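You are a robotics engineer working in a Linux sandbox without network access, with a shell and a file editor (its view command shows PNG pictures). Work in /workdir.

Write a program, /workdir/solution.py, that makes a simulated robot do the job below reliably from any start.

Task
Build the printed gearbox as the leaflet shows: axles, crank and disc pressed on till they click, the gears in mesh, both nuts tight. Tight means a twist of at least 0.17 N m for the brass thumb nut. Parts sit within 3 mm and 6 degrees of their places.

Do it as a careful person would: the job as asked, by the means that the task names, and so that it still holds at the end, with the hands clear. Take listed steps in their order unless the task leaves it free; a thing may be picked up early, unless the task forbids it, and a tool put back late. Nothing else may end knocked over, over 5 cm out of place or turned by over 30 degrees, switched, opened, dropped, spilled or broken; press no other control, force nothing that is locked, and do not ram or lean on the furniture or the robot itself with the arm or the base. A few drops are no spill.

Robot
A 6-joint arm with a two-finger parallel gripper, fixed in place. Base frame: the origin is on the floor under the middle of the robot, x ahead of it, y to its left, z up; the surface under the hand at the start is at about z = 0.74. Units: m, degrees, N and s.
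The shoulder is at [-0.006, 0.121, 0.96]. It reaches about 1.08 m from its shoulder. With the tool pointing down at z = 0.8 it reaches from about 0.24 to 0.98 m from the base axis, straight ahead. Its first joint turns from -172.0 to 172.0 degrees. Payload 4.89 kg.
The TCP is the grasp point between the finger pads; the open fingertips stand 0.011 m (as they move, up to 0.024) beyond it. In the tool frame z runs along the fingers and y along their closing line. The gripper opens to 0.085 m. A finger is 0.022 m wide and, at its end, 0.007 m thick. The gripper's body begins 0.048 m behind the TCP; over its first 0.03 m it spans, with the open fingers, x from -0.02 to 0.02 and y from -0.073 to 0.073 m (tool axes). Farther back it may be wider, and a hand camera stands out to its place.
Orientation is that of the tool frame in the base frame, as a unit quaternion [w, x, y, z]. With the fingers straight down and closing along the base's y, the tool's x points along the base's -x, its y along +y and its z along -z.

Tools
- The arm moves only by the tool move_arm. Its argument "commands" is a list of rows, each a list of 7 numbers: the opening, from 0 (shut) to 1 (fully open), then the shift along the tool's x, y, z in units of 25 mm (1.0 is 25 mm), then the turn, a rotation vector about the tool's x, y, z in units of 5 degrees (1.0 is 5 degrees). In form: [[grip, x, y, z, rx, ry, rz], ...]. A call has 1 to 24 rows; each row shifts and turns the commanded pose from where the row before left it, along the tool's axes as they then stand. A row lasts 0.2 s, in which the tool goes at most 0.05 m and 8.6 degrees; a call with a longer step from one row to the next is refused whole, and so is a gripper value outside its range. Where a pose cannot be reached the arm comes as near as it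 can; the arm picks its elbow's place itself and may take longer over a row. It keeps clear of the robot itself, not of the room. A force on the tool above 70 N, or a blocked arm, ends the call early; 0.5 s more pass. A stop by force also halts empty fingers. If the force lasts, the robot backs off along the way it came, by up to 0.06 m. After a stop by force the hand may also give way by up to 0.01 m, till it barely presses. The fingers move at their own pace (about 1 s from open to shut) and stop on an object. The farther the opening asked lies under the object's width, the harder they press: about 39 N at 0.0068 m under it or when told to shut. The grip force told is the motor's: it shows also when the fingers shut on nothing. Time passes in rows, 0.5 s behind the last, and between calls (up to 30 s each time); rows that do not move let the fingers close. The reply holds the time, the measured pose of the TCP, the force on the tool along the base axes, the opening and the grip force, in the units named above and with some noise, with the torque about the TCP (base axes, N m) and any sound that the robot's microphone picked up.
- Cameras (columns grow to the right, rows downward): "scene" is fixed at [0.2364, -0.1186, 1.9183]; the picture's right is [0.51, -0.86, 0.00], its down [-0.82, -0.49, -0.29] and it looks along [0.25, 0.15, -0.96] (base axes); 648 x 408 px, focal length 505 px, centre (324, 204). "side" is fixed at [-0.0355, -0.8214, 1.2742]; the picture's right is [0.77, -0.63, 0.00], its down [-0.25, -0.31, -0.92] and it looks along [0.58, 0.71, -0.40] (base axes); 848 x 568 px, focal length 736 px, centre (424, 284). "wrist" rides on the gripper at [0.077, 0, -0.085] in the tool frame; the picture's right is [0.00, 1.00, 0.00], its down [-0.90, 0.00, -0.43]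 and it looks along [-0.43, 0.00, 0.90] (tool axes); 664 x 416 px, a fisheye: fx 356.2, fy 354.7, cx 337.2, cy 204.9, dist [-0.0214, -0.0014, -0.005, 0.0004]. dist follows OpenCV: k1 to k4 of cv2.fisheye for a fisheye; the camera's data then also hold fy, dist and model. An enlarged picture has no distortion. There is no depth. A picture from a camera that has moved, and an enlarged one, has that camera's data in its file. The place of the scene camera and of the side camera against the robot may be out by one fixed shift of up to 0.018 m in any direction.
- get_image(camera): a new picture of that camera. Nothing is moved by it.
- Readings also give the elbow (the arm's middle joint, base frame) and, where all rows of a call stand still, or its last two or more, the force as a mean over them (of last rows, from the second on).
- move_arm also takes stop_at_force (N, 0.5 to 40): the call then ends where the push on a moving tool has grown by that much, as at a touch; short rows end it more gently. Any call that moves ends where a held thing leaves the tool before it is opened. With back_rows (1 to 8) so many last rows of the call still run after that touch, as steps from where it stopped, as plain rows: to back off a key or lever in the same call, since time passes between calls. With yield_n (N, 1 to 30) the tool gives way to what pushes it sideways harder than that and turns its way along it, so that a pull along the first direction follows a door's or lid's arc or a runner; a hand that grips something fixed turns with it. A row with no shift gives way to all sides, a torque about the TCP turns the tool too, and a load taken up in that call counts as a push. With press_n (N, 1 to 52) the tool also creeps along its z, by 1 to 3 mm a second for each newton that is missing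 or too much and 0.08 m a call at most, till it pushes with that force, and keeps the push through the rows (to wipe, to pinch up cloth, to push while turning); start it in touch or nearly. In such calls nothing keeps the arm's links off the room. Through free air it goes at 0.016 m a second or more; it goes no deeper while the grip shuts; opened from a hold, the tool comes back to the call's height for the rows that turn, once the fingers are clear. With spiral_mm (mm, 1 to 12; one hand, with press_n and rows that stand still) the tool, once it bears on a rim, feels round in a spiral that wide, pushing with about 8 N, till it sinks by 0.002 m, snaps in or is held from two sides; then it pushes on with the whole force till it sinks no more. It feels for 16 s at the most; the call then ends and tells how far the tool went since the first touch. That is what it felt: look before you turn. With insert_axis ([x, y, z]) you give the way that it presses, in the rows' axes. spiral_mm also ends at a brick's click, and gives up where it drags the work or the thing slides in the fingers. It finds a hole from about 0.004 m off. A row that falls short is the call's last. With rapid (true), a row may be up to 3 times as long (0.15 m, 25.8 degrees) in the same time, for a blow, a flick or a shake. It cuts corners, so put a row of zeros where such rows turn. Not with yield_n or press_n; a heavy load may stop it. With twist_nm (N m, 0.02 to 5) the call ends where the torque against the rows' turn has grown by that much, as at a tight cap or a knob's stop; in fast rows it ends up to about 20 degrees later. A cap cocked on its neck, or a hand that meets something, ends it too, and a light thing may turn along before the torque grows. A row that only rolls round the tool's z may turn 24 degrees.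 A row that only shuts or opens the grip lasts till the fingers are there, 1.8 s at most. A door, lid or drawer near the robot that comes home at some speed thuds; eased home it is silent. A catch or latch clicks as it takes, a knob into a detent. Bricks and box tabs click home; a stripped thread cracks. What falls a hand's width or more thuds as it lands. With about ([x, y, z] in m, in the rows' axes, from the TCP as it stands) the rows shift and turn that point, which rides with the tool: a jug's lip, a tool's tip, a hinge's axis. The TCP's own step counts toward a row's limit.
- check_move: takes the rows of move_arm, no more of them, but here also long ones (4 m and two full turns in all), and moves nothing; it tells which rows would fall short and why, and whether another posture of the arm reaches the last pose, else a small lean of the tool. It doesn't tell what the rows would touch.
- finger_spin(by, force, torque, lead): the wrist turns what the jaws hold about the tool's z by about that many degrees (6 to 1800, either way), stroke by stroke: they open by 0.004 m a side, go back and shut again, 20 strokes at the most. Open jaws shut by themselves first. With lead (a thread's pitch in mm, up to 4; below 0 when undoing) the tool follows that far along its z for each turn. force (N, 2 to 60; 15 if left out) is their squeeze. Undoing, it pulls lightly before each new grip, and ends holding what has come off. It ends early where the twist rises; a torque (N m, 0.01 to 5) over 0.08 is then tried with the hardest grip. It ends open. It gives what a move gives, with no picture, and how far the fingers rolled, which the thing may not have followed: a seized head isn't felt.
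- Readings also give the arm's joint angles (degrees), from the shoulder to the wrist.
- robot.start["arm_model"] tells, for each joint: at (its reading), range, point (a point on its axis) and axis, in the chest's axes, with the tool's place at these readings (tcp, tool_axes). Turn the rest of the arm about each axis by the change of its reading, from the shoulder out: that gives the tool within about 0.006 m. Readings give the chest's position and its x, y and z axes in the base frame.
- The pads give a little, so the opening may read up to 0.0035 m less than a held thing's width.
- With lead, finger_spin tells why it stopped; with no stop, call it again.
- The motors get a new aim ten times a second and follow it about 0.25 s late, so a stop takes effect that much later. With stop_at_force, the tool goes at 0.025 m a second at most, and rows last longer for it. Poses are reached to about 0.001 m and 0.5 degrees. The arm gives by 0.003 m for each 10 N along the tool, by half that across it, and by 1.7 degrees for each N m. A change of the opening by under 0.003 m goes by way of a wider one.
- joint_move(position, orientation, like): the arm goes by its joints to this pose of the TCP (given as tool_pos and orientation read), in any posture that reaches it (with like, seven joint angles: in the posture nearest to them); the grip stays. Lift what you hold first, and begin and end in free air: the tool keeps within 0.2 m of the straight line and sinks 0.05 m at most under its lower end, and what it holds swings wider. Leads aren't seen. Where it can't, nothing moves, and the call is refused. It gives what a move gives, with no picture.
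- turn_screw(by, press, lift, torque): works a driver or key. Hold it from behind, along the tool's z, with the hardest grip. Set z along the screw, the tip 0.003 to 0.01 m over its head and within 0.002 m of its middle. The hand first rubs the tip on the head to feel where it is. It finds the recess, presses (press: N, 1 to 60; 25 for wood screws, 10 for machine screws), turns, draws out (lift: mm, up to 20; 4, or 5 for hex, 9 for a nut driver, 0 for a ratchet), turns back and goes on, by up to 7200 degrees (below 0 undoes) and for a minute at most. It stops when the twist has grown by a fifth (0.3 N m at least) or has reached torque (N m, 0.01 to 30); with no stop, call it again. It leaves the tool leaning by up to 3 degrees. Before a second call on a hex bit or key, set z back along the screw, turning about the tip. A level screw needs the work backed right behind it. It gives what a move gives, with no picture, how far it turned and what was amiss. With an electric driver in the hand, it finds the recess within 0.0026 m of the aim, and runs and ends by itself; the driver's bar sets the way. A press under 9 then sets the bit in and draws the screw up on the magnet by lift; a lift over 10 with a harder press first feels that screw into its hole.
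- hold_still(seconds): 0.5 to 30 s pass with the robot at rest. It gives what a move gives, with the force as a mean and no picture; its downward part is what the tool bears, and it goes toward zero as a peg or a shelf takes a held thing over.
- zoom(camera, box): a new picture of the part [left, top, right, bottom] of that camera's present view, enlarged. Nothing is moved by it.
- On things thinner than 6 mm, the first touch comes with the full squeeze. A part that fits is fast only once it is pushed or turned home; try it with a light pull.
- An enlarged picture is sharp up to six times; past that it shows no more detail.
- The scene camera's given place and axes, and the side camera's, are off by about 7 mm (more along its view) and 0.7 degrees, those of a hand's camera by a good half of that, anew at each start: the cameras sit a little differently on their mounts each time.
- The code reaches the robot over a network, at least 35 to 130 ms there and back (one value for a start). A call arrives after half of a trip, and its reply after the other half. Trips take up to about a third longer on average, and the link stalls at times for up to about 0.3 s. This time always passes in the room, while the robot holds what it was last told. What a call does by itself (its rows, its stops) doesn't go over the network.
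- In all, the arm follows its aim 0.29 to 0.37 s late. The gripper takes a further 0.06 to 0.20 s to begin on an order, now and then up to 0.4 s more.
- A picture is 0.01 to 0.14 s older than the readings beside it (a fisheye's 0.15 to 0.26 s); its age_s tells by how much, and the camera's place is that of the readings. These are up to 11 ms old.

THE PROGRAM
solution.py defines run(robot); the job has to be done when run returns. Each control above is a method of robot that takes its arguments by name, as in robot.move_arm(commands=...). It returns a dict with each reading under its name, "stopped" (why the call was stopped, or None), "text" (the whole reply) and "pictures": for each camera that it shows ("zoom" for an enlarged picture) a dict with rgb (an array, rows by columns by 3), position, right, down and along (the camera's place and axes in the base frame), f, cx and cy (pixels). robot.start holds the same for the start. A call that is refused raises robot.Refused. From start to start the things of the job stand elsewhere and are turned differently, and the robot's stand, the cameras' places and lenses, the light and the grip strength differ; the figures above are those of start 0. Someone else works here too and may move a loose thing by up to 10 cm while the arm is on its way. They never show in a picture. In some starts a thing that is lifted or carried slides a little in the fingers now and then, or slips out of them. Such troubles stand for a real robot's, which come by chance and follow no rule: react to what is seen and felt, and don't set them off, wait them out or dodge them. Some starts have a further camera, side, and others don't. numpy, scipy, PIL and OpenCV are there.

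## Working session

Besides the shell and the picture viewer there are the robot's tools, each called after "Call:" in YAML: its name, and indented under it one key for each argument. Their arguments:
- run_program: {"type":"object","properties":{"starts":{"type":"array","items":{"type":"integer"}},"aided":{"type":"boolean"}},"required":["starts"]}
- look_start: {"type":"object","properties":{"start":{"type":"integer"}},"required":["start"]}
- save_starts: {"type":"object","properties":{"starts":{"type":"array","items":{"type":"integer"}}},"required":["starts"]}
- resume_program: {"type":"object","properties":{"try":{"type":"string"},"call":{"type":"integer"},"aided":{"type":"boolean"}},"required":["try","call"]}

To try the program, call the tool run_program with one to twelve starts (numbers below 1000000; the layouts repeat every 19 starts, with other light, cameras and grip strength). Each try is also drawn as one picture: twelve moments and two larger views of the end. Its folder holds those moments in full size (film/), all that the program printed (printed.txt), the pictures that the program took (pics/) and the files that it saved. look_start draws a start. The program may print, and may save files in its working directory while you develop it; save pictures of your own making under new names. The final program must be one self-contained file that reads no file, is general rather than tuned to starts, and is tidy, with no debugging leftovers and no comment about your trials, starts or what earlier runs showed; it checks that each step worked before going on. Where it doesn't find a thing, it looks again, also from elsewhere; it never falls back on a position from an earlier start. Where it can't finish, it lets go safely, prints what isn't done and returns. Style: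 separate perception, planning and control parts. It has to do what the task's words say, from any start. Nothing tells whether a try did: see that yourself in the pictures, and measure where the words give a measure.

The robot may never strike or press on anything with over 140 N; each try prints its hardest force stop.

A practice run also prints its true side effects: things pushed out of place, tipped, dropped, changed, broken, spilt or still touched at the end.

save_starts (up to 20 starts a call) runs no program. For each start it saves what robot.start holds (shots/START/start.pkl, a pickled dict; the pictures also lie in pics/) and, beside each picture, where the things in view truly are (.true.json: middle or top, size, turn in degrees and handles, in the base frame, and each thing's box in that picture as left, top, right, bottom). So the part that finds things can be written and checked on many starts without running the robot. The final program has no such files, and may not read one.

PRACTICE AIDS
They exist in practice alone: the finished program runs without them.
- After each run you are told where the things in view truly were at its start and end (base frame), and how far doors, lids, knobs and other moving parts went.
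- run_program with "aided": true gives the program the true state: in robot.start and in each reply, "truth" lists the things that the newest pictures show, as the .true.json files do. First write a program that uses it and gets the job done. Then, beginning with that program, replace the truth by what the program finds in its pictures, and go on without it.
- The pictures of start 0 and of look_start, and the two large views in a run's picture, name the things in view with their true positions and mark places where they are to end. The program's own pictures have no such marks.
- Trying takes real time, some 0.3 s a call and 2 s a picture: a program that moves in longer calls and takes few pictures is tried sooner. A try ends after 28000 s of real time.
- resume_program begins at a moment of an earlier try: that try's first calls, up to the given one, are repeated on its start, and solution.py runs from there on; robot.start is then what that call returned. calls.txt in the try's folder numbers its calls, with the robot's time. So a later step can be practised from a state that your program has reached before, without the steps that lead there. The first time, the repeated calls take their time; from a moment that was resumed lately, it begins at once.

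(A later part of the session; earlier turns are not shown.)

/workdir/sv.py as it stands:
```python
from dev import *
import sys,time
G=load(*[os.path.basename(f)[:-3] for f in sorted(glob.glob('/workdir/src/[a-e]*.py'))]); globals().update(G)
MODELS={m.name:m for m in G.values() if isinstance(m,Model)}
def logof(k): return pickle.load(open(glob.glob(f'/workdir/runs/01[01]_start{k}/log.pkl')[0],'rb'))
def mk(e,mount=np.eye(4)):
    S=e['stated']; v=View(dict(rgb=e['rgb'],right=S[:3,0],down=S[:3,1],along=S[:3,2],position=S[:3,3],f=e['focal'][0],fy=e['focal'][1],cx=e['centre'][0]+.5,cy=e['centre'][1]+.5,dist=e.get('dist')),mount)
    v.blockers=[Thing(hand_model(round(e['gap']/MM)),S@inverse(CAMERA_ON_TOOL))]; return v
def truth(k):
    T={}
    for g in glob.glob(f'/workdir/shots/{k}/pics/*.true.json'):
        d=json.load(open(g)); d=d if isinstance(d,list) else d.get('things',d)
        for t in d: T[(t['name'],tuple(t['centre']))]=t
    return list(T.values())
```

View /workdir/runs/023_start79/film.png

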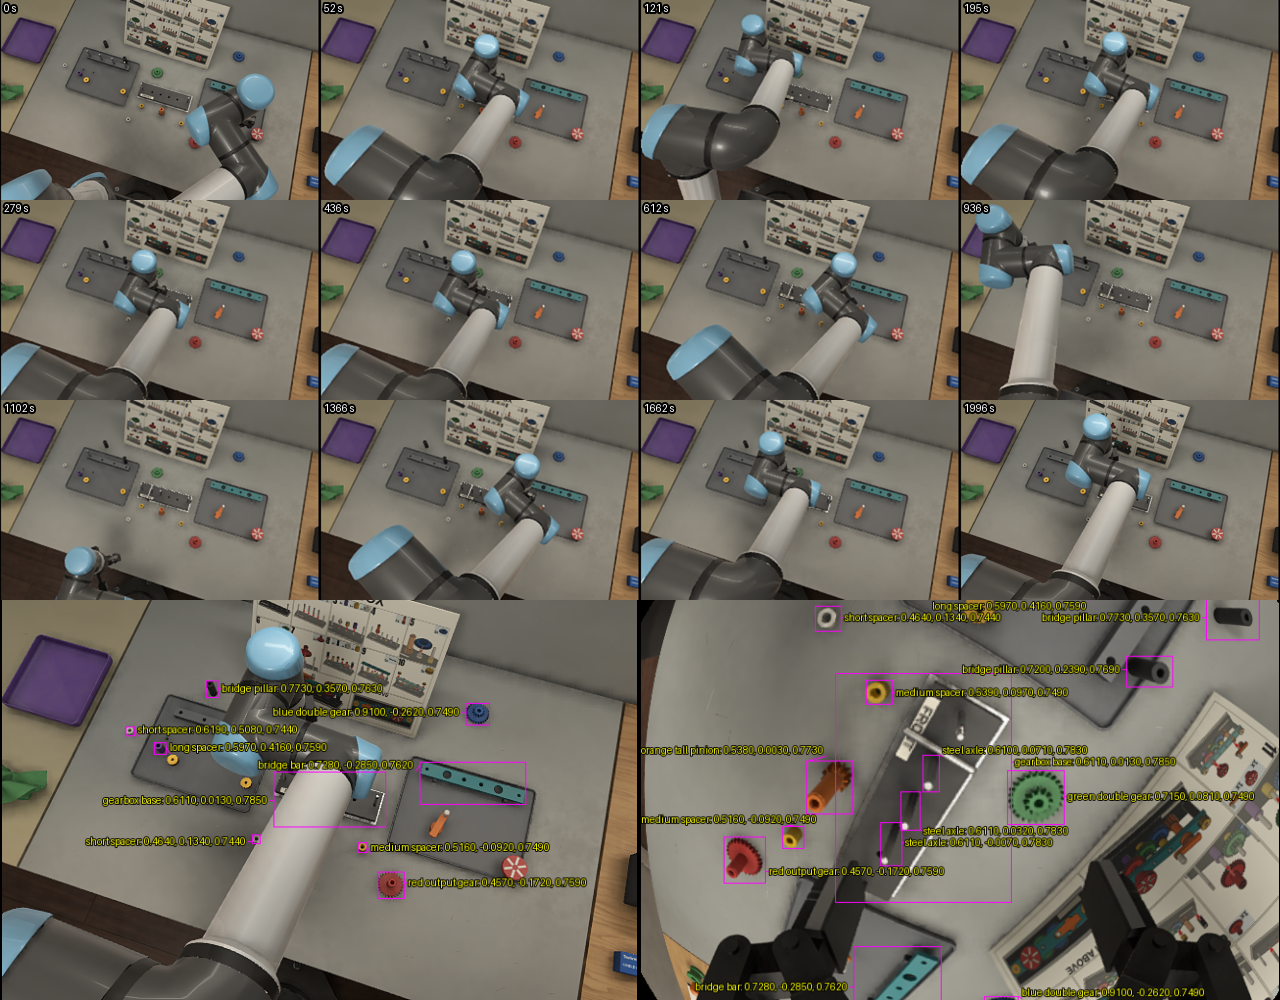

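```bash
cd /workdir && ls runs/023_start79/pics | grep png | tr '\n' ' '; echo; cat show.py; cat runs/023_start79/pics/$(ls runs/023_start79/pics | grep json | sed -n 30p)
```

```text
000_scene.png 000_side.png 000_wrist.png 004_wrist.png 007_wrist.png 011_wrist.png 015_wrist.png 017_wrist.png 021_wrist.png 024_wrist.png 027_wrist.png 030_wrist.png 034_zoom.png 036_zoom.png 039_zoom.png 042_zoom.png 046_zoom.png 049_zoom.png 051_zoom.png 055_zoom.png 058_zoom.png 061_zoom.png 062_wrist.png 065_zoom.png 069_zoom.png 076_zoom.png 079_zoom.png 083_zoom.png 096_zoom.png 100_zoom.png 103_zoom.png 107_zoom.png 110_zoom.png 114_zoom.png 128_zoom.png 131_zoom.png 135_zoom.png 138_zoom.png 141_zoom.png 145_zoom.png 158_zoom.png 161_zoom.png 164_zoom.png 167_zoom.png 171_zoom.png 174_zoom.png 188_zoom.png 191_zoom.png 194_zoom.png 197_zoom.png 201_zoom.png 204_zoom.png 216_zoom.png 219_zoom.png 223_zoom.png 226_zoom.png 229_zoom.png 232_zoom.png 244_zoom.png 247_zoom.png 251_zoom.png 254_zoom.png 257_zoom.png 261_zoom.png 264_wrist.png 266_wrist.png 268_wrist.png 271_zoom.png 273_zoom.png 274_wrist.png 277_zoom.png 280_zoom.png 283_zoom.png 286_zoom.png 326_zoom.png 328_zoom.png 332_wrist.png 334_wrist.png 336_wrist.png 338_zoom.png 341_zoom.png 343_zoom.png 345_zoom.png 347_zoom.png 349_zoom.png 352_zoom.png 354_wrist.png 356_wrist.png 358_wrist.png 360_wrist.png 363_zoom.png 366_wrist.png 369_wrist.png 373_wrist.png 376_wrist.png 379_wrist.png 381_wrist.png 383_wrist.png 385_wrist.png 388_wrist.png 391_zoom.png 393_zoom.png 396_zoom.png 399_zoom.png 402_zoom.png 406_wrist.png 409_wrist.png 411_wrist.png 413_wrist.png 415_wrist.png 417_wrist.png 419_wrist.png 421_wrist.png 423_wrist.png 426_zoom.png 428_zoom.png 430_zoom.png 432_zoom.png 434_zoom.png 436_zoom.png 440_wrist.png 444_wrist.png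 447_wrist.png 449_wrist.png 451_wrist.png 453_wrist.png 455_wrist.png 458_wrist.png 460_wrist.png 465_zoom.png 468_zoom.png 471_zoom.png 474_zoom.png 477_zoom.png 479_zoom.png 482_zoom.png 483_wrist.png 486_zoom.png 489_zoom.png 492_zoom.png 494_zoom.png 503_zoom.png 505_wrist.png 507_wrist.png 509_wrist.png 513_zoom.png 515_zoom.png 517_zoom.png 519_wrist.png 521_wrist.png 523_wrist.png 525_wrist.png 528_zoom.png 531_zoom.png 533_zoom.png 535_zoom.png 537_wrist.png 540_wrist.png 543_wrist.png 546_wrist.png 548_wrist.png 551_wrist.png 553_wrist.png 556_wrist.png 559_wrist.png 562_zoom.png 565_zoom.png 567_zoom.png 569_zoom.png 571_zoom.png 573_zoom.png 578_zoom.png 579_wrist.png 582_zoom.png 585_zoom.png 588_zoom.png 590_zoom.png 599_zoom.png 602_zoom.png 604_zoom.png 606_zoom.png 610_wrist.png 612_wrist.png 614_wrist.png 617_zoom.png 619_zoom.png 621_zoom.png 623_zoom.png 625_zoom.png 627_zoom.png 629_zoom.png 631_zoom.png 633_zoom.png 635_wrist.png 637_wrist.png 639_wrist.png 641_wrist.png 645_zoom.png 647_zoom.png 649_zoom.png 651_zoom.png 653_zoom.png 655_zoom.png 659_wrist.png 661_wrist.png 663_wrist.png 665_zoom.png 667_zoom.png 669_zoom.png 671_zoom.png 673_zoom.png 676_wrist.png 678_wrist.png 680_wrist.png 682_wrist.png 684_zoom.png 687_wrist.png 689_wrist.png 692_wrist.png 694_wrist.png 696_wrist.png 698_wrist.png 700_wrist.png 702_wrist.png 704_wrist.png 707_zoom.png 709_zoom.png 711_zoom.png 715_zoom.png 717_zoom.png 722_wrist.png 725_wrist.png 728_wrist.png 730_wrist.png 732_wrist.png 735_wrist.png 738_wrist.png 740_wrist.png 743_wrist.png 745_zoom.png 747_zoom.png 749_zoom.png 751_wrist.png 754_wrist.png 756_wrist.png 759_wrist.png 762_wrist.png 765_wrist.png 768_wrist.png 770_wrist.png 773_wrist.png 775_zoom.png 777_zoom.png 780_zoom.png 782_zoom.png 784_zoom.png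 786_zoom.png 788_zoom.png 791_zoom.png 793_zoom.png 795_zoom.png 797_zoom.png 799_zoom.png 801_zoom.png 
from sv import *
def LOG(r): return pickle.load(open(glob.glob(f'/workdir/runs/{r}/log.pkl')[0],'rb'))
def mk2(e):
    e=dict(e,rgb=cv2.imdecode(e['jpg'],1)); return mk(e,e['mount'])
if __name__=='__main__':
    ims=[]
    for r,ns in zip(sys.argv[2::2],sys.argv[3::2]):
        L=LOG(r)['pics']
        for n in ns.split(','):
            e=L[int(n.rstrip('r'))]; v=mk2(e); v.blockers+=[Thing(MODELS[a],p) for a,p in e['blockers'] if a not in [t[0] for t in e['things']]]
            im=overlay(v,[] if n.endswith('r') else [Thing(MODELS[t[0]],t[1]) for t in e['things']]); cv2.putText(im,f"{r[-7:]} {n} {e['tag']}",(5,22),0,.7,(0,255,255),2); ims.append(im)
    mont(ims[:12],'v/a.png',int(sys.argv[1]),1560//int(sys.argv[1]))
{"position": [0.5018, 0.0718, 0.9338], "right": [-0.0032, 1.0, -0.0034], "down": [0.9015, 0.0044, 0.4328], "along": [0.4328, -0.0017, -0.9015], "f": 686.8, "cx": 320.5, "cy": 248.6, "age_s": 0.208}
```

```bash
cd /workdir && cat src/g_scout.py src/d_find.py
```

```text
SURVEY = [(-0.36, 0.67), (-0.12, 0.67), (0.12, 0.67), (0.02, 0.26), (-0.12, 0.26), (-0.36, 0.26),
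          (-0.36, -0.15), (-0.12, -0.15), (0.12, -0.15)]
#              aside, distance, turn, pitch, roll, bearing
CALIBRATION = [(0, 0.27, 0, -15, 0, 25), (0, 0.27, 0, 30, 0, 20), (0, 0.2, 0, 0, 0, 15), (0.12, 0.33, 0, 0, 0, 15),
               (-0.12, 0.33, 0, 0, 0, 15), (0, 0.27, 80, 15, 20, 15), (0, 0.22, 140, 0, 0, 15),
               (0, 0.27, -80, 15, -20, 15), (0, 0.36, -130, 10, 0, 15)]


class Scout:
    """Takes the hand about the bench, and keeps up with what stands where."""

    def __init__(self, arm):
        self.arm = arm
        self.bench = Bench(self.glimpse())
        self.planner = Planner(arm.kinematics, self.bench)

    def glimpse(self):
        """The bench's frame from any camera; the arm swings aside till one of them shows it."""
        arm, pictures = self.arm, self.arm.robot.start["pictures"]
        for swing in (0, -45, 45, -90, 90, None):
            for picture in pictures.values():
                pose = find_bench(View(picture), TABLE)
                if pose is not None:
                    return pose
            if swing is not None:
                arm.move(frame(direction(swing) * 0.5 + UP * (TABLE + 0.42), axes=hand_axes(swing)), still=2)
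                pictures = {name: arm.robot.get_image(camera=name)["pictures"][name] for name in pictures}
        raise Impasse("no camera shows the bridge bar")

    def outward(self, point):
        return heading(point - self.arm.kinematics.origin)

    def travel(self, goals, space=None):
        """Goes to the first of the goals that the arm can get to by a clear way, and tells whether there was one."""
        arm, space = self.arm, space or self.planner.space()
        for goal in islice(goals, 10):
            route = space.route(arm.aim, goal, arm.gap, arm.held)
            if route is not None and not arm.follow(route, still=2):
                raise Mishap("the hand was stopped on its way")
            if route is not None and length(arm.pose[:3, 3] - goal[:3, 3]) < 8 * MM:
                return True
        return False

    def masked(self, view, *things):
        """The view behind some things and the part in the hand."""
        return view.behind([*things, self.arm.load] if self.arm.held else things)

    def scan(self, wishes, distance, bearing, *doubtful):
        """Whole pictures of some points, each from about a given side."""
        space = self.planner.space(*doubtful)
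        return [self.masked(self.arm.view()) for target, yaw in wishes
                if self.travel(space.viewpoints(target, distance, yaw, bearing), space)]

    def survey(self, *doubtful, turn=0):
        bench = self.bench.pose
        return self.scan([(apply(bench, (x, y, 0)), heading(bench[:3, 0]) + turn) for x, y in SURVEY], 0.37, 15, *doubtful)

    def scan_around(self, point, turns=(0, 70, -70), distance=0.33, bearing=15):
        return self.scan([(point, self.outward(point) + turn) for turn in turns], distance, bearing)

    def explore(self):
        """Finds the fixtures, the base, the error of the camera's mount and the parts."""
        bench = self.bench
        for turn in (0, 40, -40):
            doubtful = [bench.leaflet.at(shifted(bench.leaflet.pose, bench.pose[:3, :3] @ (-0.02, y, 0))) for y in (-0.11, 0.09)]
            with suppress(Mishap):
                views = self.survey(*doubtful, turn=turn)
                bench.find_fixtures(views)
                if self.calibrate(find_base(views, bench)):
                    break
        else:
            raise Impasse("the base was not found")
        for view in views:
            view.remount(self.arm.mount)
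        bench.find_fixtures(views)
        for fit in sorted(bench.resting_parts(views), key=lambda fit: 0.15 * bool(fit.tip) - fit.match):
            if bench.missing[fit.model]:
                bench.loose.append(fit)
        if bench.missing:
            with suppress(Mishap):
                self.seek(bench.base.position)

    def calibrate(self, base):
        """Finds the camera's mount from pictures of the base, and tells whether they agree."""
        bench, deck, views = self.bench, base.position + UP * DECK * MM, []
        space, yaw = Space(self.arm.kinematics, bench.table + 0.075, [bench.leaflet]), self.outward(deck)
        for aside, distance, turn, *lean in CALIBRATION:
            pose = space.lookout(deck + direction(yaw + 90) * aside, distance, yaw + turn, *lean)
            if space.free(pose) and self.travel([pose], space):
                views.append(self.arm.view(deck, 0.13))
        if len(views) < 4:
            return False
        mount, base = calibrate(views, base)
        if base.match > 0.6:
            self.arm.mount, bench.base, bench.pose[2, 3] = mount, base, base.position[2]
        return base.match > 0.6

    def seek(self, near):
        """Looks for the missing parts around a point, then closer and from more sides, then all over the bench."""
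        bench, spot = self.bench, self.bench.support(near)
        for look in (lambda: self.scan_around(spot), lambda: self.scan_around(spot, (-135, -45, 45, 135), 0.25, 35),
                     self.survey, lambda: self.survey(turn=60), lambda: self.survey(turn=-60)):
            views = look()
            bench.drop_absent(views)
            for find in (bench.resting_parts, bench.stray_parts):
                for fit in find(views)[:4]:
                    part = self.examine(fit) if bench.missing[fit.model] else None
                    bench.loose += bench.new_among([part] if part else [])
                if not bench.missing:
                    return

    def close_up(self, part, turn):
        """An enlarged picture of a part with nothing before it, if there is a place from which to take one."""
        space = self.planner.space(part, without=part)
        others = [thing for thing in space.things if thing is not part]
        if not self.travel(space.viewpoints(part.middle, 0.2, self.outward(part.middle) + turn, 20, others), space):
            return []
        view = self.arm.view(part.middle, max(part.model.radius, part.model.height / 2) + 0.025)
        return [view.behind(thing for thing in others if thing.distance(part.middle)[0] < 0.15)]

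    def examine(self, part):
        """A part as it looks from close by, or None if it does not show there."""
        views, fit = [], Thing(part.model, part.pose)
        for turn in (0, 70, -70):
            views += self.close_up(part, turn)
            if views and self.bench.bears(part):
                tips = {part.tip} if part.model is AXLE else {part.tip, 0}
                fit = max((fit_part(views, part.model, tip, part.footing) for tip in tips), key=lambda fit: fit.match)
                if fit.match < 0.15:
                    return None
                if fit.match > 0.65 and (len(views) > 1 or not fit.tip):
                    return fit
        if len(views) > 1:
            other = self.bench.fit_anyhow(views, part.model, part.middle, part)
            fit = other if other.match > fit.match + 0.07 else fit
        return fit if fit.match > LIKELY else None

    def revisit(self, part):
        """A loose part as it is now, or None if it has gone; a neighbour that has gone is looked for at once."""
        bench, fit = self.bench, self.examine(part)
        bench.loose.remove(part)
        if fit is None:
            return None
        gone = bench.drop_absent([self.arm.view().behind([fit])])
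        bench.loose.append(fit)
        if gone:
            self.seek(gone[0])
        return fit if fit in bench.loose else None

    def seek_base(self):
        bench = self.bench
        base = find_base(self.scan_around(bench.base.position), bench)
        bench.base = base.at(frame(np.r_[base.position[:2], bench.table], bench.base.yaw + wrap(base.yaw - bench.base.yaw, 180)))

    def on_pin(self, step):
        """The part of a step on its pin, or None if it does not show there from any of three sides."""
        bench, place, fits = self.bench, apply(self.bench.base.pose, step.place), []
        for turn in (None, 90, -90):
            if turn is not None:
                self.travel(self.planner.space().viewpoints(place, 0.22, bench.base.yaw + turn, 30))
            view = self.arm.view(place, 0.09)
            bench.follow_base(view.behind([Thing(step.model, bench.base.pose @ frame(step.place))]))
            fits.append(fit_on_pin(view.behind(bench.fixed), step.model, bench.base, step.place, step.travel))
            if fits[-1].match > 0.55 and (turn is not None or fits[-1].position[2] < place[2] + SEATED):
                break
        return max((fit for fit in fits if fit.match > LIKELY), key=lambda fit: fit.match, default=None)


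def silhouette(view, thing):
    mask = np.zeros(view.rgb.shape[:2], np.uint8)
    for solid in thing.model.solids:
        cv2.fillConvexPoly(mask, cv2.convexHull(view.project(apply(thing.pose, solid.shell)).round().astype(np.int32)), 1)
    return mask


def sheen(view, rod):
    """How much more a rod's stripes of light change at both of its ends than along it; None if it does not show."""
    runs = np.arange(-8 * MM, rod.model.height + 9 * MM, 2 * MM)
    line, across = apply(rod.pose, runs[:, None] * UP), np.cross(rod.pose[:3, 2], rod.middle - view.eye)
    inside = (abs(runs - rod.model.height / 2) < rod.model.height / 2 - 3 * MM) & view.shows(line)
    if inside.sum() < 8:
        return None
    points = line[:, None] + np.linspace(-1, 1, 9)[:, None] * across / length(across) * rod.model.radius
    stripes = view.sample(view.features, view.project(points))[..., 0]
    change = length(stripes - np.median(stripes[inside], axis=0)) / 3
    return min(change[:3].mean(), change[-3:].mean()) - change[inside].mean()


def colouring(views, thing):
    """How well (0 to 1) a thing shows with its outline filled by its colour, or by its sheen if it is of steel."""
    if thing.model is AXLE:
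        return np.clip(np.mean([one for one in (sheen(view, thing) for view in views) if one is not None] or 0) / 0.12, 0, 1)
    weights = {"white": 1.5, "pale": 1.5} if thing.model is SHORT else {thing.model.colour: 1.67}
    return max(min(1.0, sum(cv2.mean(view.colours[colour].view(np.uint8), silhouette(view, thing))[0] * weight
                            for colour, weight in weights.items()))
               * min(1.0, view.shows(thing.cloud[::3]).mean() / 0.7) for view in views)


def best_views(views, point, count=3):
    """The views that show a point, the sharpest first."""
    return sorted((view for view in views if view.shows(point[None])[0]), key=lambda view: view.pixel(point))[:count]


def find_bench(view, table):
    """The bench's frame, told by the bridge bar: x points away from the robot. None if the bar does not show whole."""
    for pixels in view.patches(BAR.colour):
        points = view.at_height(pixels, table + 0.025)[:, :2]
        (x, y), sides, angle = cv2.minAreaRect(points.astype(np.float32))
        if 0.21 < max(sides) < 0.26 and 0.02 < min(sides) < 0.06:
            yaw = angle + 90 * (sides[0] > sides[1])
            return frame((x, y, table), heading((x, y)) + wrap(yaw - heading((x, y)), 180))
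    return None


def find_fixture(views, guess, reach, rise=0):
    """A large thing within reach of where it is expected, and up to some millimetres higher or lower."""
    near = sorted(views, key=lambda view: length(view.eye - guess.middle))[:4]
    for turns, reach, step in ((range(-8, 9, 2), reach, 4 * MM), (np.arange(-3, 3.1, 0.5), 12 * MM, 1.5 * MM)):
        trials = [guess.at(turned(guess.pose, UP * turn, guess.position)) for turn in turns]
        guess = search(near, trials, grid(reach, step), step)
    return refine(near, guess, (2, 2, rise, 0, 0, 1), (2 + rise) * MM)


def brightness(views, points):
    """The brightness of each point in the views that show it; the nearest of them count most."""
    flat = points.reshape(-1, 3)
    levels = [view.sample(view.features, view.project(points))[..., 0].ravel() for view in views]
    weights = [view.shows(flat) / length(flat - view.eye) ** 10 for view in views]
    levels = np.ma.average(np.ma.array(levels, mask=np.equal(weights, 0)), axis=0, weights=weights)
    return levels.filled(np.ma.median(levels)).reshape(points.shape[:2])


def find_base(views, bench):
    """The base is an oblong that is darker than all around it, the trays aside. Its ends are not told apart."""
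    cell, views = 5 * MM, [view.behind([bench.leaflet]) for view in views]
    xs, ys = (np.arange(low, high, cell) for low, high in BENCH_TOP)
    points = apply(bench.pose, np.stack(np.meshgrid(xs, ys, [DECK * MM]), -1)[:, :, 0])
    plan = brightness(views, points).astype(np.float32)
    for tray in bench.trays:
        plan[tray.model.box.distance(apply(inverse(tray.pose), points)) < 0.01] = np.median(plan)
    window = np.stack(np.meshgrid(*[np.arange(-28, 29) * cell] * 2, [0]), -1)[:, :, 0]
    areas = [block(112, 28), *(block(116, 9, centre=(0, y)) for y in (-46, 46)), *(block(8, 33, centre=(x, 0)) for x in (-128, 128))]
    yaws, responses = np.arange(0, 180, 4), []
    for yaw in yaws:
        strips = [area.distance(apply(frame(yaw=-yaw), window)) < 0 for area in areas]
        deck, *around = (cv2.filter2D(plan, -1, strip / strip.sum(), borderType=cv2.BORDER_REPLICATE) for strip in strips)
        responses.append((2 * np.minimum(*around[:2]) + np.minimum(*around[2:])) / 3 - deck)
    responses, fits = np.array(responses), []
    for _ in range(8):
        turn, row, column = np.unravel_index(responses.argmax(), responses.shape)
        place = points[row, column]
        responses[:, length(points - place) < 0.08] = 0
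        guess = Thing(BASE, frame(place - UP * DECK * MM, heading(bench.pose[:3, 0]) + yaws[turn]))
        fits.append(find_fixture(views, guess, 0.02, rise=4))
    return max(fits, key=lambda fit: fit.match)


def resting(model, tip, yaw, point):
    """A part tipped and turned so, lying or standing with its bulk over a point of a surface."""
    axes = rotation(UP * yaw) @ rotation((0, tip, 0))
    cloud = model.cloud @ axes.T
    return Thing(model, frame(point - np.r_[cloud[:, :2].mean(0), cloud[:, 2].min()], axes=axes))


def find_spin(views, thing):
    """A toothed part turned about its axis till its teeth meet those in the pictures."""
    trials = [thing.at(thing.pose @ frame(yaw=turn)) for turn in np.arange(0, thing.model.period, 1.5)]
    return search(views, trials, np.zeros((1, 3)), 0.3 * MM)


def fit_part(views, model, tip, point):
    """The best fit of a part that rests near a point."""
    toothed = isinstance(model.solids[0], Cog)
    step = 1.5 * MM if model.radius < 0.03 else 3 * MM
    if tip % 180 == 0 and (toothed or not model.period):
        yaws = (0, 3.5, 7, 10.5) if toothed else (0,)
    else:
        yaws = np.arange(0, 360, np.degrees(2.5 * step / max(model.radius, model.height / 2)))
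    trials = [resting(model, tip, yaw, point) for yaw in yaws]
< truncated lines 282-307 >
... Cog) else part
        part = refine(views, part, (2, 2, 2, 6, 6, 6), reach)
    part.match *= colouring(views, part)
    return part


def fit_anyhow(views, model, point, floor):
    """A part near a point, whichever way it lies: its outline is fitted to its colour, and then its edges."""
    merits = [unexplained(view, model) * view.pixel(point) ** 2 / model.radius ** 2 for view in views]

    def moved(numbers, part):
        return part.at(shifted(turned(part.pose, numbers[3:] * 15, part.middle), numbers[:3] * 6 * MM))

    def misfit(part):
        masks = [silhouette(view, part) for view in views]
        sunk = max(0.0, floor - min(apply(part.pose, solid.shell)[:, 2].min() for solid in model.solids))
        return sunk / (4 * MM) - sum(cv2.mean(merit, mask)[0] * cv2.countNonZero(mask) for merit, mask in zip(merits, masks))

    turns = Rotation.random(600 if model in (BAR, CRANK) else 150, random_state=0).as_matrix()
    starts = [Thing(model, frame(point - axes @ model.cloud.mean(0), axes=axes)) for axes in turns]
    fits = []
    for start in sorted(starts, key=misfit)[:6]:
        part = moved(minimize(lambda numbers: misfit(moved(numbers, start)), np.zeros(6), method="Nelder-Mead",
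                              options={"initial_simplex": np.eye(7, 6), "maxfev": 220}).x, start)
        fits += [fit_freely(views, trial) for trial in (part, part.reversed()) if model not in REVERSIBLE or tilt(trial.pose) <= 90]
    return max(fits, key=lambda fit: fit.match)


def fit_cocked(views, model, top):
    """A part that has tipped over the top of a pin, or off it, instead of sliding down it."""
    offsets = np.array(list(product(range(-3, 13), range(-3, 4), range(-6, 2)))) * 2 * MM
    fits = [search(views, [Thing(model, way @ frame(axes=rotation((0, tip, 0)))) for tip in range(10, 51, 10)],
                   offsets @ way[:3, :3].T, 2 * MM) for way in (top @ frame(yaw=yaw) for yaw in range(0, 360, 10))]
    return max(fits, key=lambda fit: fit.match)


def refit(views, part, reach=3 * MM):
    """A resting part fitted anew, close to where it was."""
    spin = 5 if part.model.period or tilt(part.pose) > 15 else 0
    return refine(views, search(views, [part], grid(reach, 0.7 * MM), 0.7 * MM), (2, 2, 0, 0, 0, spin))


def fit_in_hand(view, part, tool, way, reach, pivot=None):
    """A held part that may have slid along a direction and, if a pivot is given, swung about it between the pads."""
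    across, fit, swung = tool[:3, 1], slide(view, [part], way, -reach, reach), False
    if pivot is not None:
        trials = [part.at(turned(part.pose, across * swing, pivot)) for swing in range(-30, 31, 2)]
        other = slide(view, trials, way, -reach, reach)
        swung = other.match > 1.3 * fit.match
        fit = other if swung else fit
    fit = refine([view], fit, (0.3, 1, 0, 0, swung, 0), MM, np.array([way, across, np.cross(way, across)]).T)
    return refine([view], fit, (0, 0.3, 0, 0, 0, 3), MM, tool[:3, :3]) if part.model.period else fit


def fit_on_pin(view, model, base, place, span):
    """A part on its pin, anywhere from its place up to `span` higher."""
    turns = (0,) if model is BAR else np.arange(0, model.period or 1, 1.5 if model.period < 360 else 3)
    part = slide(view, [Thing(model, base.pose @ frame(place, turn)) for turn in turns], UP, -2 * MM, span)
    return refine([view], part, (0.15, 0.15, 1, 0, 0, 3 * bool(model.period)), 1.5 * MM)


def clear(thing, other):
    """Whether two things can both be where they were fitted."""
    apart = length(other.middle - thing.middle)
    return apart > 0.2 or apart > 7 * MM and other.distance(thing.cloud).min() > -1.5 * MM


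def clusters(points, width):
    """The middles of the groups that the points form, the largest group first."""
    points, middles = np.reshape(points, (-1, 3)), []
    while len(points):
        near = length(points[:, None] - points) < width
        group = near[near.sum(1).argmax()]
        middles.append(points[group].mean(0))
        points = points[~group]
    return middles


def blots(view, model, level):
    """The middle pixels of the patches that have the colour of a part, and about its size if they lie at a level."""
    size = 2 * model.radius * max(model.height, min(model.radius, 0.03))
    for pixels in view.patches(model.colour) + (view.patches("black") if model is SHORT else []):
        point = view.at_height(pixels.mean(0), level)
        if 0.15 < len(pixels) * view.pixel(point) ** 2 / size < 4 and length(point - view.eye) < 0.55:
            yield pixels.mean(0)


def distinct(fits):
    """The best of the fits, without those that claim the room of a better one."""
    kept = []
    for fit in sorted(fits, key=lambda fit: -fit.match):
        if all(clear(fit, other) for other in kept):
            kept.append(fit)
    return kept


class Bench:
    """What stands where: the fixtures, the base with the parts fitted to it, and the loose parts."""

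    def __init__(self, pose):
        self.pose, self.trays, self.base, self.fitted, self.loose = pose, [], None, [], []
        self.leaflet = Thing(LEAFLET, pose @ frame((0.095, 0.28, 0)) @ LEANING_BACK)
        self.mistaken = []    # fits where the fingers then found nothing

    @property
    def table(self):
        return self.pose[2, 3]

    @property
    def assembly(self):
        return [part.at(self.base.pose @ part.pose) for part in self.fitted]

    @property
    def framework(self):
        """The base and those fitted parts that do not turn, as one thing."""
        parts = [part for part in self.fitted if part.model not in TURNING]
        solids = [solid.moved(part.position) for part in parts for solid in part.model.solids]
        marks = [(solid.moved(part.position), z + part.position[2] / MM, side) for part in parts for solid, z, side in part.model.marks]
        return Thing(Model("frame", "black", BASE.solids + solids, BASE.marks + marks, 360), self.base.pose)

    @property
    def missing(self):
        """How many of each kind of part are neither fitted nor known to lie about."""
        return Counter(step.model for step in STEPS[len(self.fitted):]) - Counter(part.model for part in self.loose)

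    @property
    def fixed(self):
        return [self.leaflet, *self.trays, *[self.base] * (self.base is not None), *self.assembly]

    def find_fixtures(self, views):
        self.leaflet = find_fixture(views, Thing(LEAFLET, self.pose @ frame((0.095, 0.28, 0)) @ LEANING_BACK), 0.13)
        self.trays = [find_fixture(views, Thing(model, self.pose @ frame(place)), 0.06)
                      for model, place in ((AXLE_TRAY, (-0.082, 0.59, 0)), (BAR_TRAY, (-0.082, 0, 0)))]

    def follow_base(self, view):
        """Fits the base anew, since it stands loose; tells whether the picture shows it."""
        wheels = view.behind(part for part in self.assembly if part.model in TURNING)
        work = refine([wheels], self.framework, (1, 1, 0, 0, 0, 0.5))
        if work.match < 0.55:
            trials = [work.at(work.pose @ frame(yaw=turn)) for turn in np.arange(-4, 4.1, 0.5)]
            other = refine([wheels], search([wheels], trials, grid(12 * MM, MM), MM), (1, 1, 0, 0, 0, 0.5))
            work = other if other.match > work.match + 0.1 else work
        if work.match > 0.4:
            self.base = refine([view.behind(self.assembly)], self.base.at(work.pose), (0.3, 0.3, 0, 0, 0, 0.2), MM)
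        return work.match > 0.4

    def support(self, point):
        """The point of the table, a tray or the base's deck that lies under a point."""
        floors = [(tray, tray.model.solids[0]) for tray in self.trays] + [(self.base, BASE.solids[1])]
        heights = [floor.high for thing, floor in floors if floor.distance(apply(inverse(thing.pose), point)) < 0]
        return np.r_[point[:2], self.table + max(heights, default=0.0)]

    def bears(self, part):
        """Whether a part rests plainly on the ground, or the bar on its blocks."""
        rise = part.footing[2] - self.support(part.footing)[2]
        return abs(tilt(part.pose) - part.tip) < 1 and min(abs(rise), abs(rise - BAR_REST)) < 0.5 * MM

    def holds(self, point):
        low, high = np.array(BENCH_TOP).T
        local = apply(inverse(self.pose), point)[:2]
        return (local > low).all() and (local < high).all()

    def spots(self, views, model, tip):
        """Points at which a resting part may be, those seen most often first."""
        found, height = [], resting(model, tip, 0, np.zeros(3)).cloud[:, 2].mean()
        for view in views:
            for pixel in blots(view, model, self.table + height):
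                point = view.at_height(pixel, self.support(view.at_height(pixel, self.table + height))[2] + height)
                if self.holds(point) and view.shows(point[None])[0]:
                    found.append(point)
        return clusters(found, 8 * MM + model.radius / 4)

    def crossings(self, views, model):
        """Points at any height at which two views show a part's colour, and no known thing explains it."""
        levels, width = self.table + np.arange(4, 110, 2)[:, None] * MM, 5 * MM + model.radius / 4
        rays = [(view, view.at_height(pixel, levels)) for view in views for pixel in blots(view, model, self.table + 0.03)]
        found = []
        for (view, ray), (other, other_ray) in combinations(rays, 2):
            gaps = length(ray - other_ray)
            if view is not other and gaps.min() < width:
                found.append((ray + other_ray)[gaps.argmin()] / 2)
        return [point for point in clusters(found, 2 * width) if self.holds(point) and self.leaflet.distance(point)[0] > 8 * MM
                and all(thing.distance(point)[0] > MM for thing in self.fixed + self.loose)]

    def racked_axles(self, views):
        for place in RACK_PLACES:
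            axle = Thing(AXLE, self.trays[0].pose @ frame(np.array(place) * MM))
            near = best_views(views, apply(axle.pose, UP * AXLE.height))
            if near:
                yield refine(near, search(near, [axle], grid(4 * MM, MM), MM), (1, 1, 0, 0, 0, 0))

    def can_stay(self, part):
        """Whether a part would bear on something, without sticking in the leaflet, the base or a tray."""
        cloud = part.cloud
        fixtures = min(thing.distance(cloud).min() for thing in (self.base, *self.trays))
        borne = min(fixtures, part.footing[2] - self.table, *(other.distance(cloud).min() for other in self.assembly + self.loose))
        return fixtures > -3.5 * MM and borne < 6 * MM and self.leaflet.distance(part.middle)[0] > 4 * MM

    def has_room(self, fit):
        """Whether no known part is in a fit's way; a good fit may sit cocked on another kind of part, or have nudged it."""
        return all(clear(fit, part) for part in self.assembly + self.loose if fit.match < GOOD or part.model is fit.model)

    def new_among(self, fits):
        """The likely fits that leave room for each other and for all known things, the best first."""
        return distinct(fit for fit in fits if fit.match > LIKELY and self.has_room(fit)
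                        and (fit.model is AXLE and not fit.tip or self.can_stay(fit))
                        and not any(fit.model is other.model and length(fit.middle - other.middle) < 5 * MM for other in self.mistaken))

    def resting_parts(self, views):
        """Fits for the missing parts, as they stand or lie; the search for a kind ends when enough of it are sure."""
        views, missing = [view.behind(self.fixed) for view in views], self.missing
        fits = list(self.racked_axles(views) if missing[AXLE] else ())
        models, sure = [model for model in PARTS if missing[model]], self.new_among(fit for fit in fits if fit.match > SURE)
        ways = [(model, 0) for model in models if model is not AXLE] + [(model, tip) for model in models for tip in model.tips]
        for model, tip in ways:
            for point in self.spots(views, model, tip):
                if sum(fit.model is model for fit in sure) >= missing[model]:
                    break
                around = [part for part in sure + self.loose if length(part.middle - point) < 0.1 + part.model.radius]
                near, ground = best_views([view.behind(around) for view in views], point), self.support(point)
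                if near and all(part.distance(point)[0] > 3 * MM for part in around):
                    fits += [fit_part(near, model, tip, ground + UP * rise) for rise in ((0, BAR_REST) if model is BAR else (0,))]
                    if max(fit.match for fit in fits[-2:]) > SURE:
                        sure = self.new_among(fit for fit in fits if fit.match > SURE)
        return self.new_among(fits)

    def stray_parts(self, views):
        """Fits for the missing parts where they lean or lie on other things."""
        views = [view.behind(self.fixed + self.loose) for view in views]
        return self.new_among(self.fit_anyhow(sorted(views, key=lambda view: length(view.eye - point))[:4], model, point)
                              for model in self.missing for point in self.crossings(views, model)[:8])

    def fit_anyhow(self, views, model, point, *guesses):
        """A part near a point in any pose; if it may as well be resting on the ground, it is taken to."""
        tops = [self.base.pose @ frame(step.place + UP * step.travel) for step in STEPS if step.model is model]
        guesses += tuple(fit_cocked(views, model, top) for top in tops if length(top[:3, 3] - point) < model.height)
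        part = max([fit_anyhow(views, model, point, self.table), *(fit_freely(views, guess) for guess in guesses)],
                   key=lambda fit: fit.match)
        rests = fit_part(views, model, part.tip, self.support(part.footing))
        return rests if rests.match > part.match - 0.07 and (part.tip or model is not AXLE) and self.can_stay(rests) else part

    def forget(self, part):
        self.loose = [other for other in self.loose if length(other.middle - part.middle) > MM]

    def drop_absent(self, views):
        """Follows the loose parts that were nudged, forgets those that should show and do not, and tells where these were."""
        absent = []
        for part in self.loose:
            around = self.fixed + [other for other in self.loose if other is not part]
            near = [view.behind(around) for view in views if length(view.eye - part.middle) < 0.4]
            near = [view for view in near if view.shows(part.cloud[::4]).mean() > 0.8]
            match = refit(near, part).match if near else 1.0
            nudged = fit_part(near, part.model, part.tip, part.footing) if match < 0.5 and self.bears(part) else None
            if nudged is not None and nudged.match > SURE:
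                part.pose = nudged.pose
            elif match < 0.22:
                absent.append(part)
        self.loose = [part for part in self.loose if part not in absent]
        return [part.middle for part in absent]
```

```bash
cd /workdir && cat > pv.py <<'EOF'
import sys,glob,cv2,numpy as np
cols=int(sys.argv[1]); run=sys.argv[2]
ims=[]
for n in sys.argv[3].split(','):
    p=glob.glob(f'runs/{run}/pics/{int(n):03d}_*.png')[0]
    im=cv2.imread(p); w=1560//cols; h=int(w*0.75)
    s=min(w/im.shape[1],h/im.shape[0]); im=cv2.resize(im,None,fx=s,fy=s,interpolation=cv2.INTER_AREA)
    c=np.zeros((h,w,3),np.uint8); c[:im.shape[0],:im.shape[1]]=im
    cv2.putText(c,n,(5,22),0,.7,(0,255,255),2); ims.append(c)
while len(ims)%cols: ims.append(ims[0]*0)
cv2.imwrite('v/a.png',np.vstack([np.hstack(ims[i:i+cols]) for i in range(0,len(ims),cols)]))
EOF
python pv.py 3 023_start79 76,79,83,96,100,103,107,110,114,128,131,135
```

```text
(no output)
```

View /workdir/v/a.png

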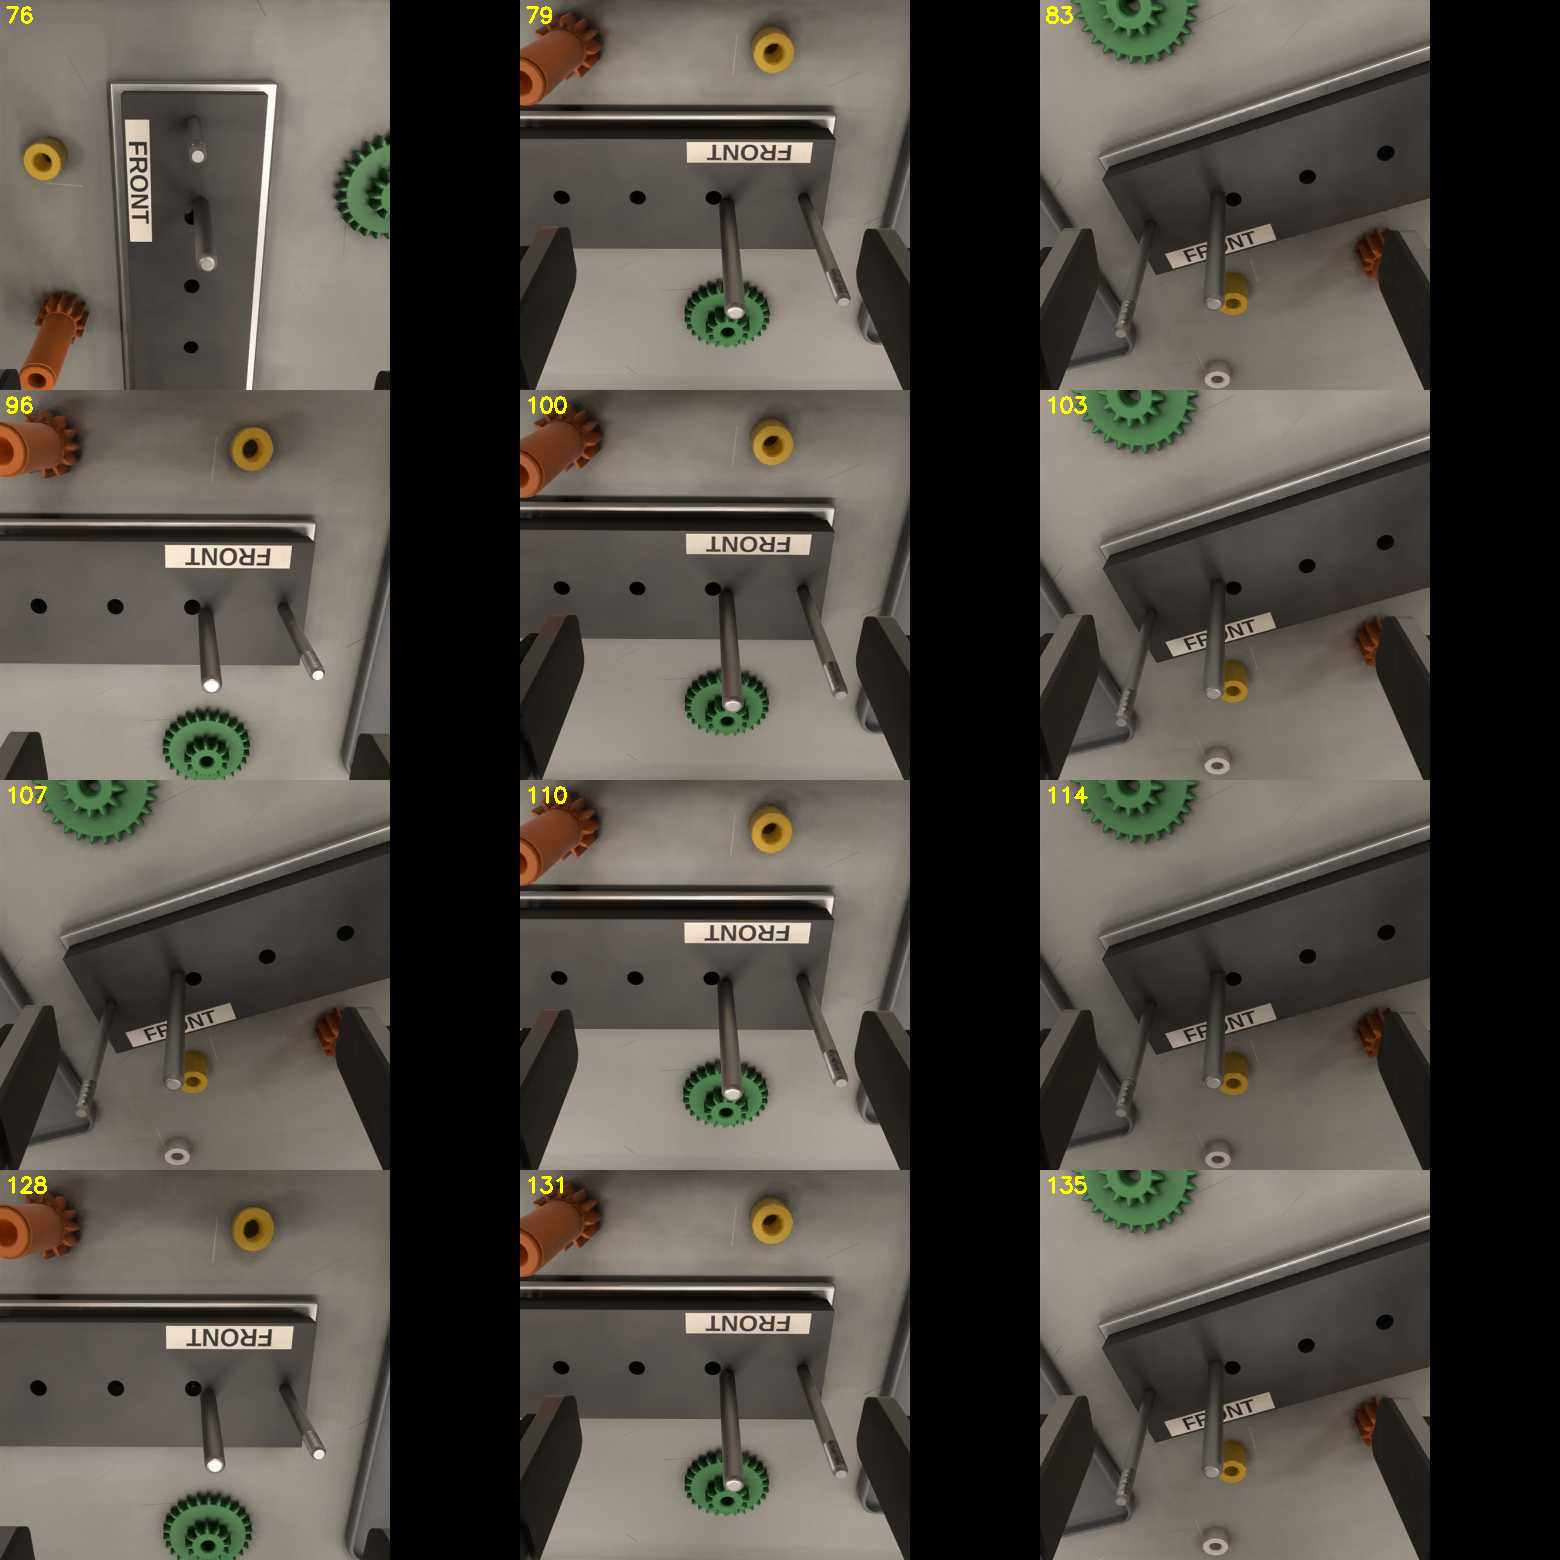

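```bash
cd /workdir && python pv.py 4 023_start79 244,247,251,264,266,268,271,273,277,280,283,286,332,334,336,338
```

```text
(no output)
```

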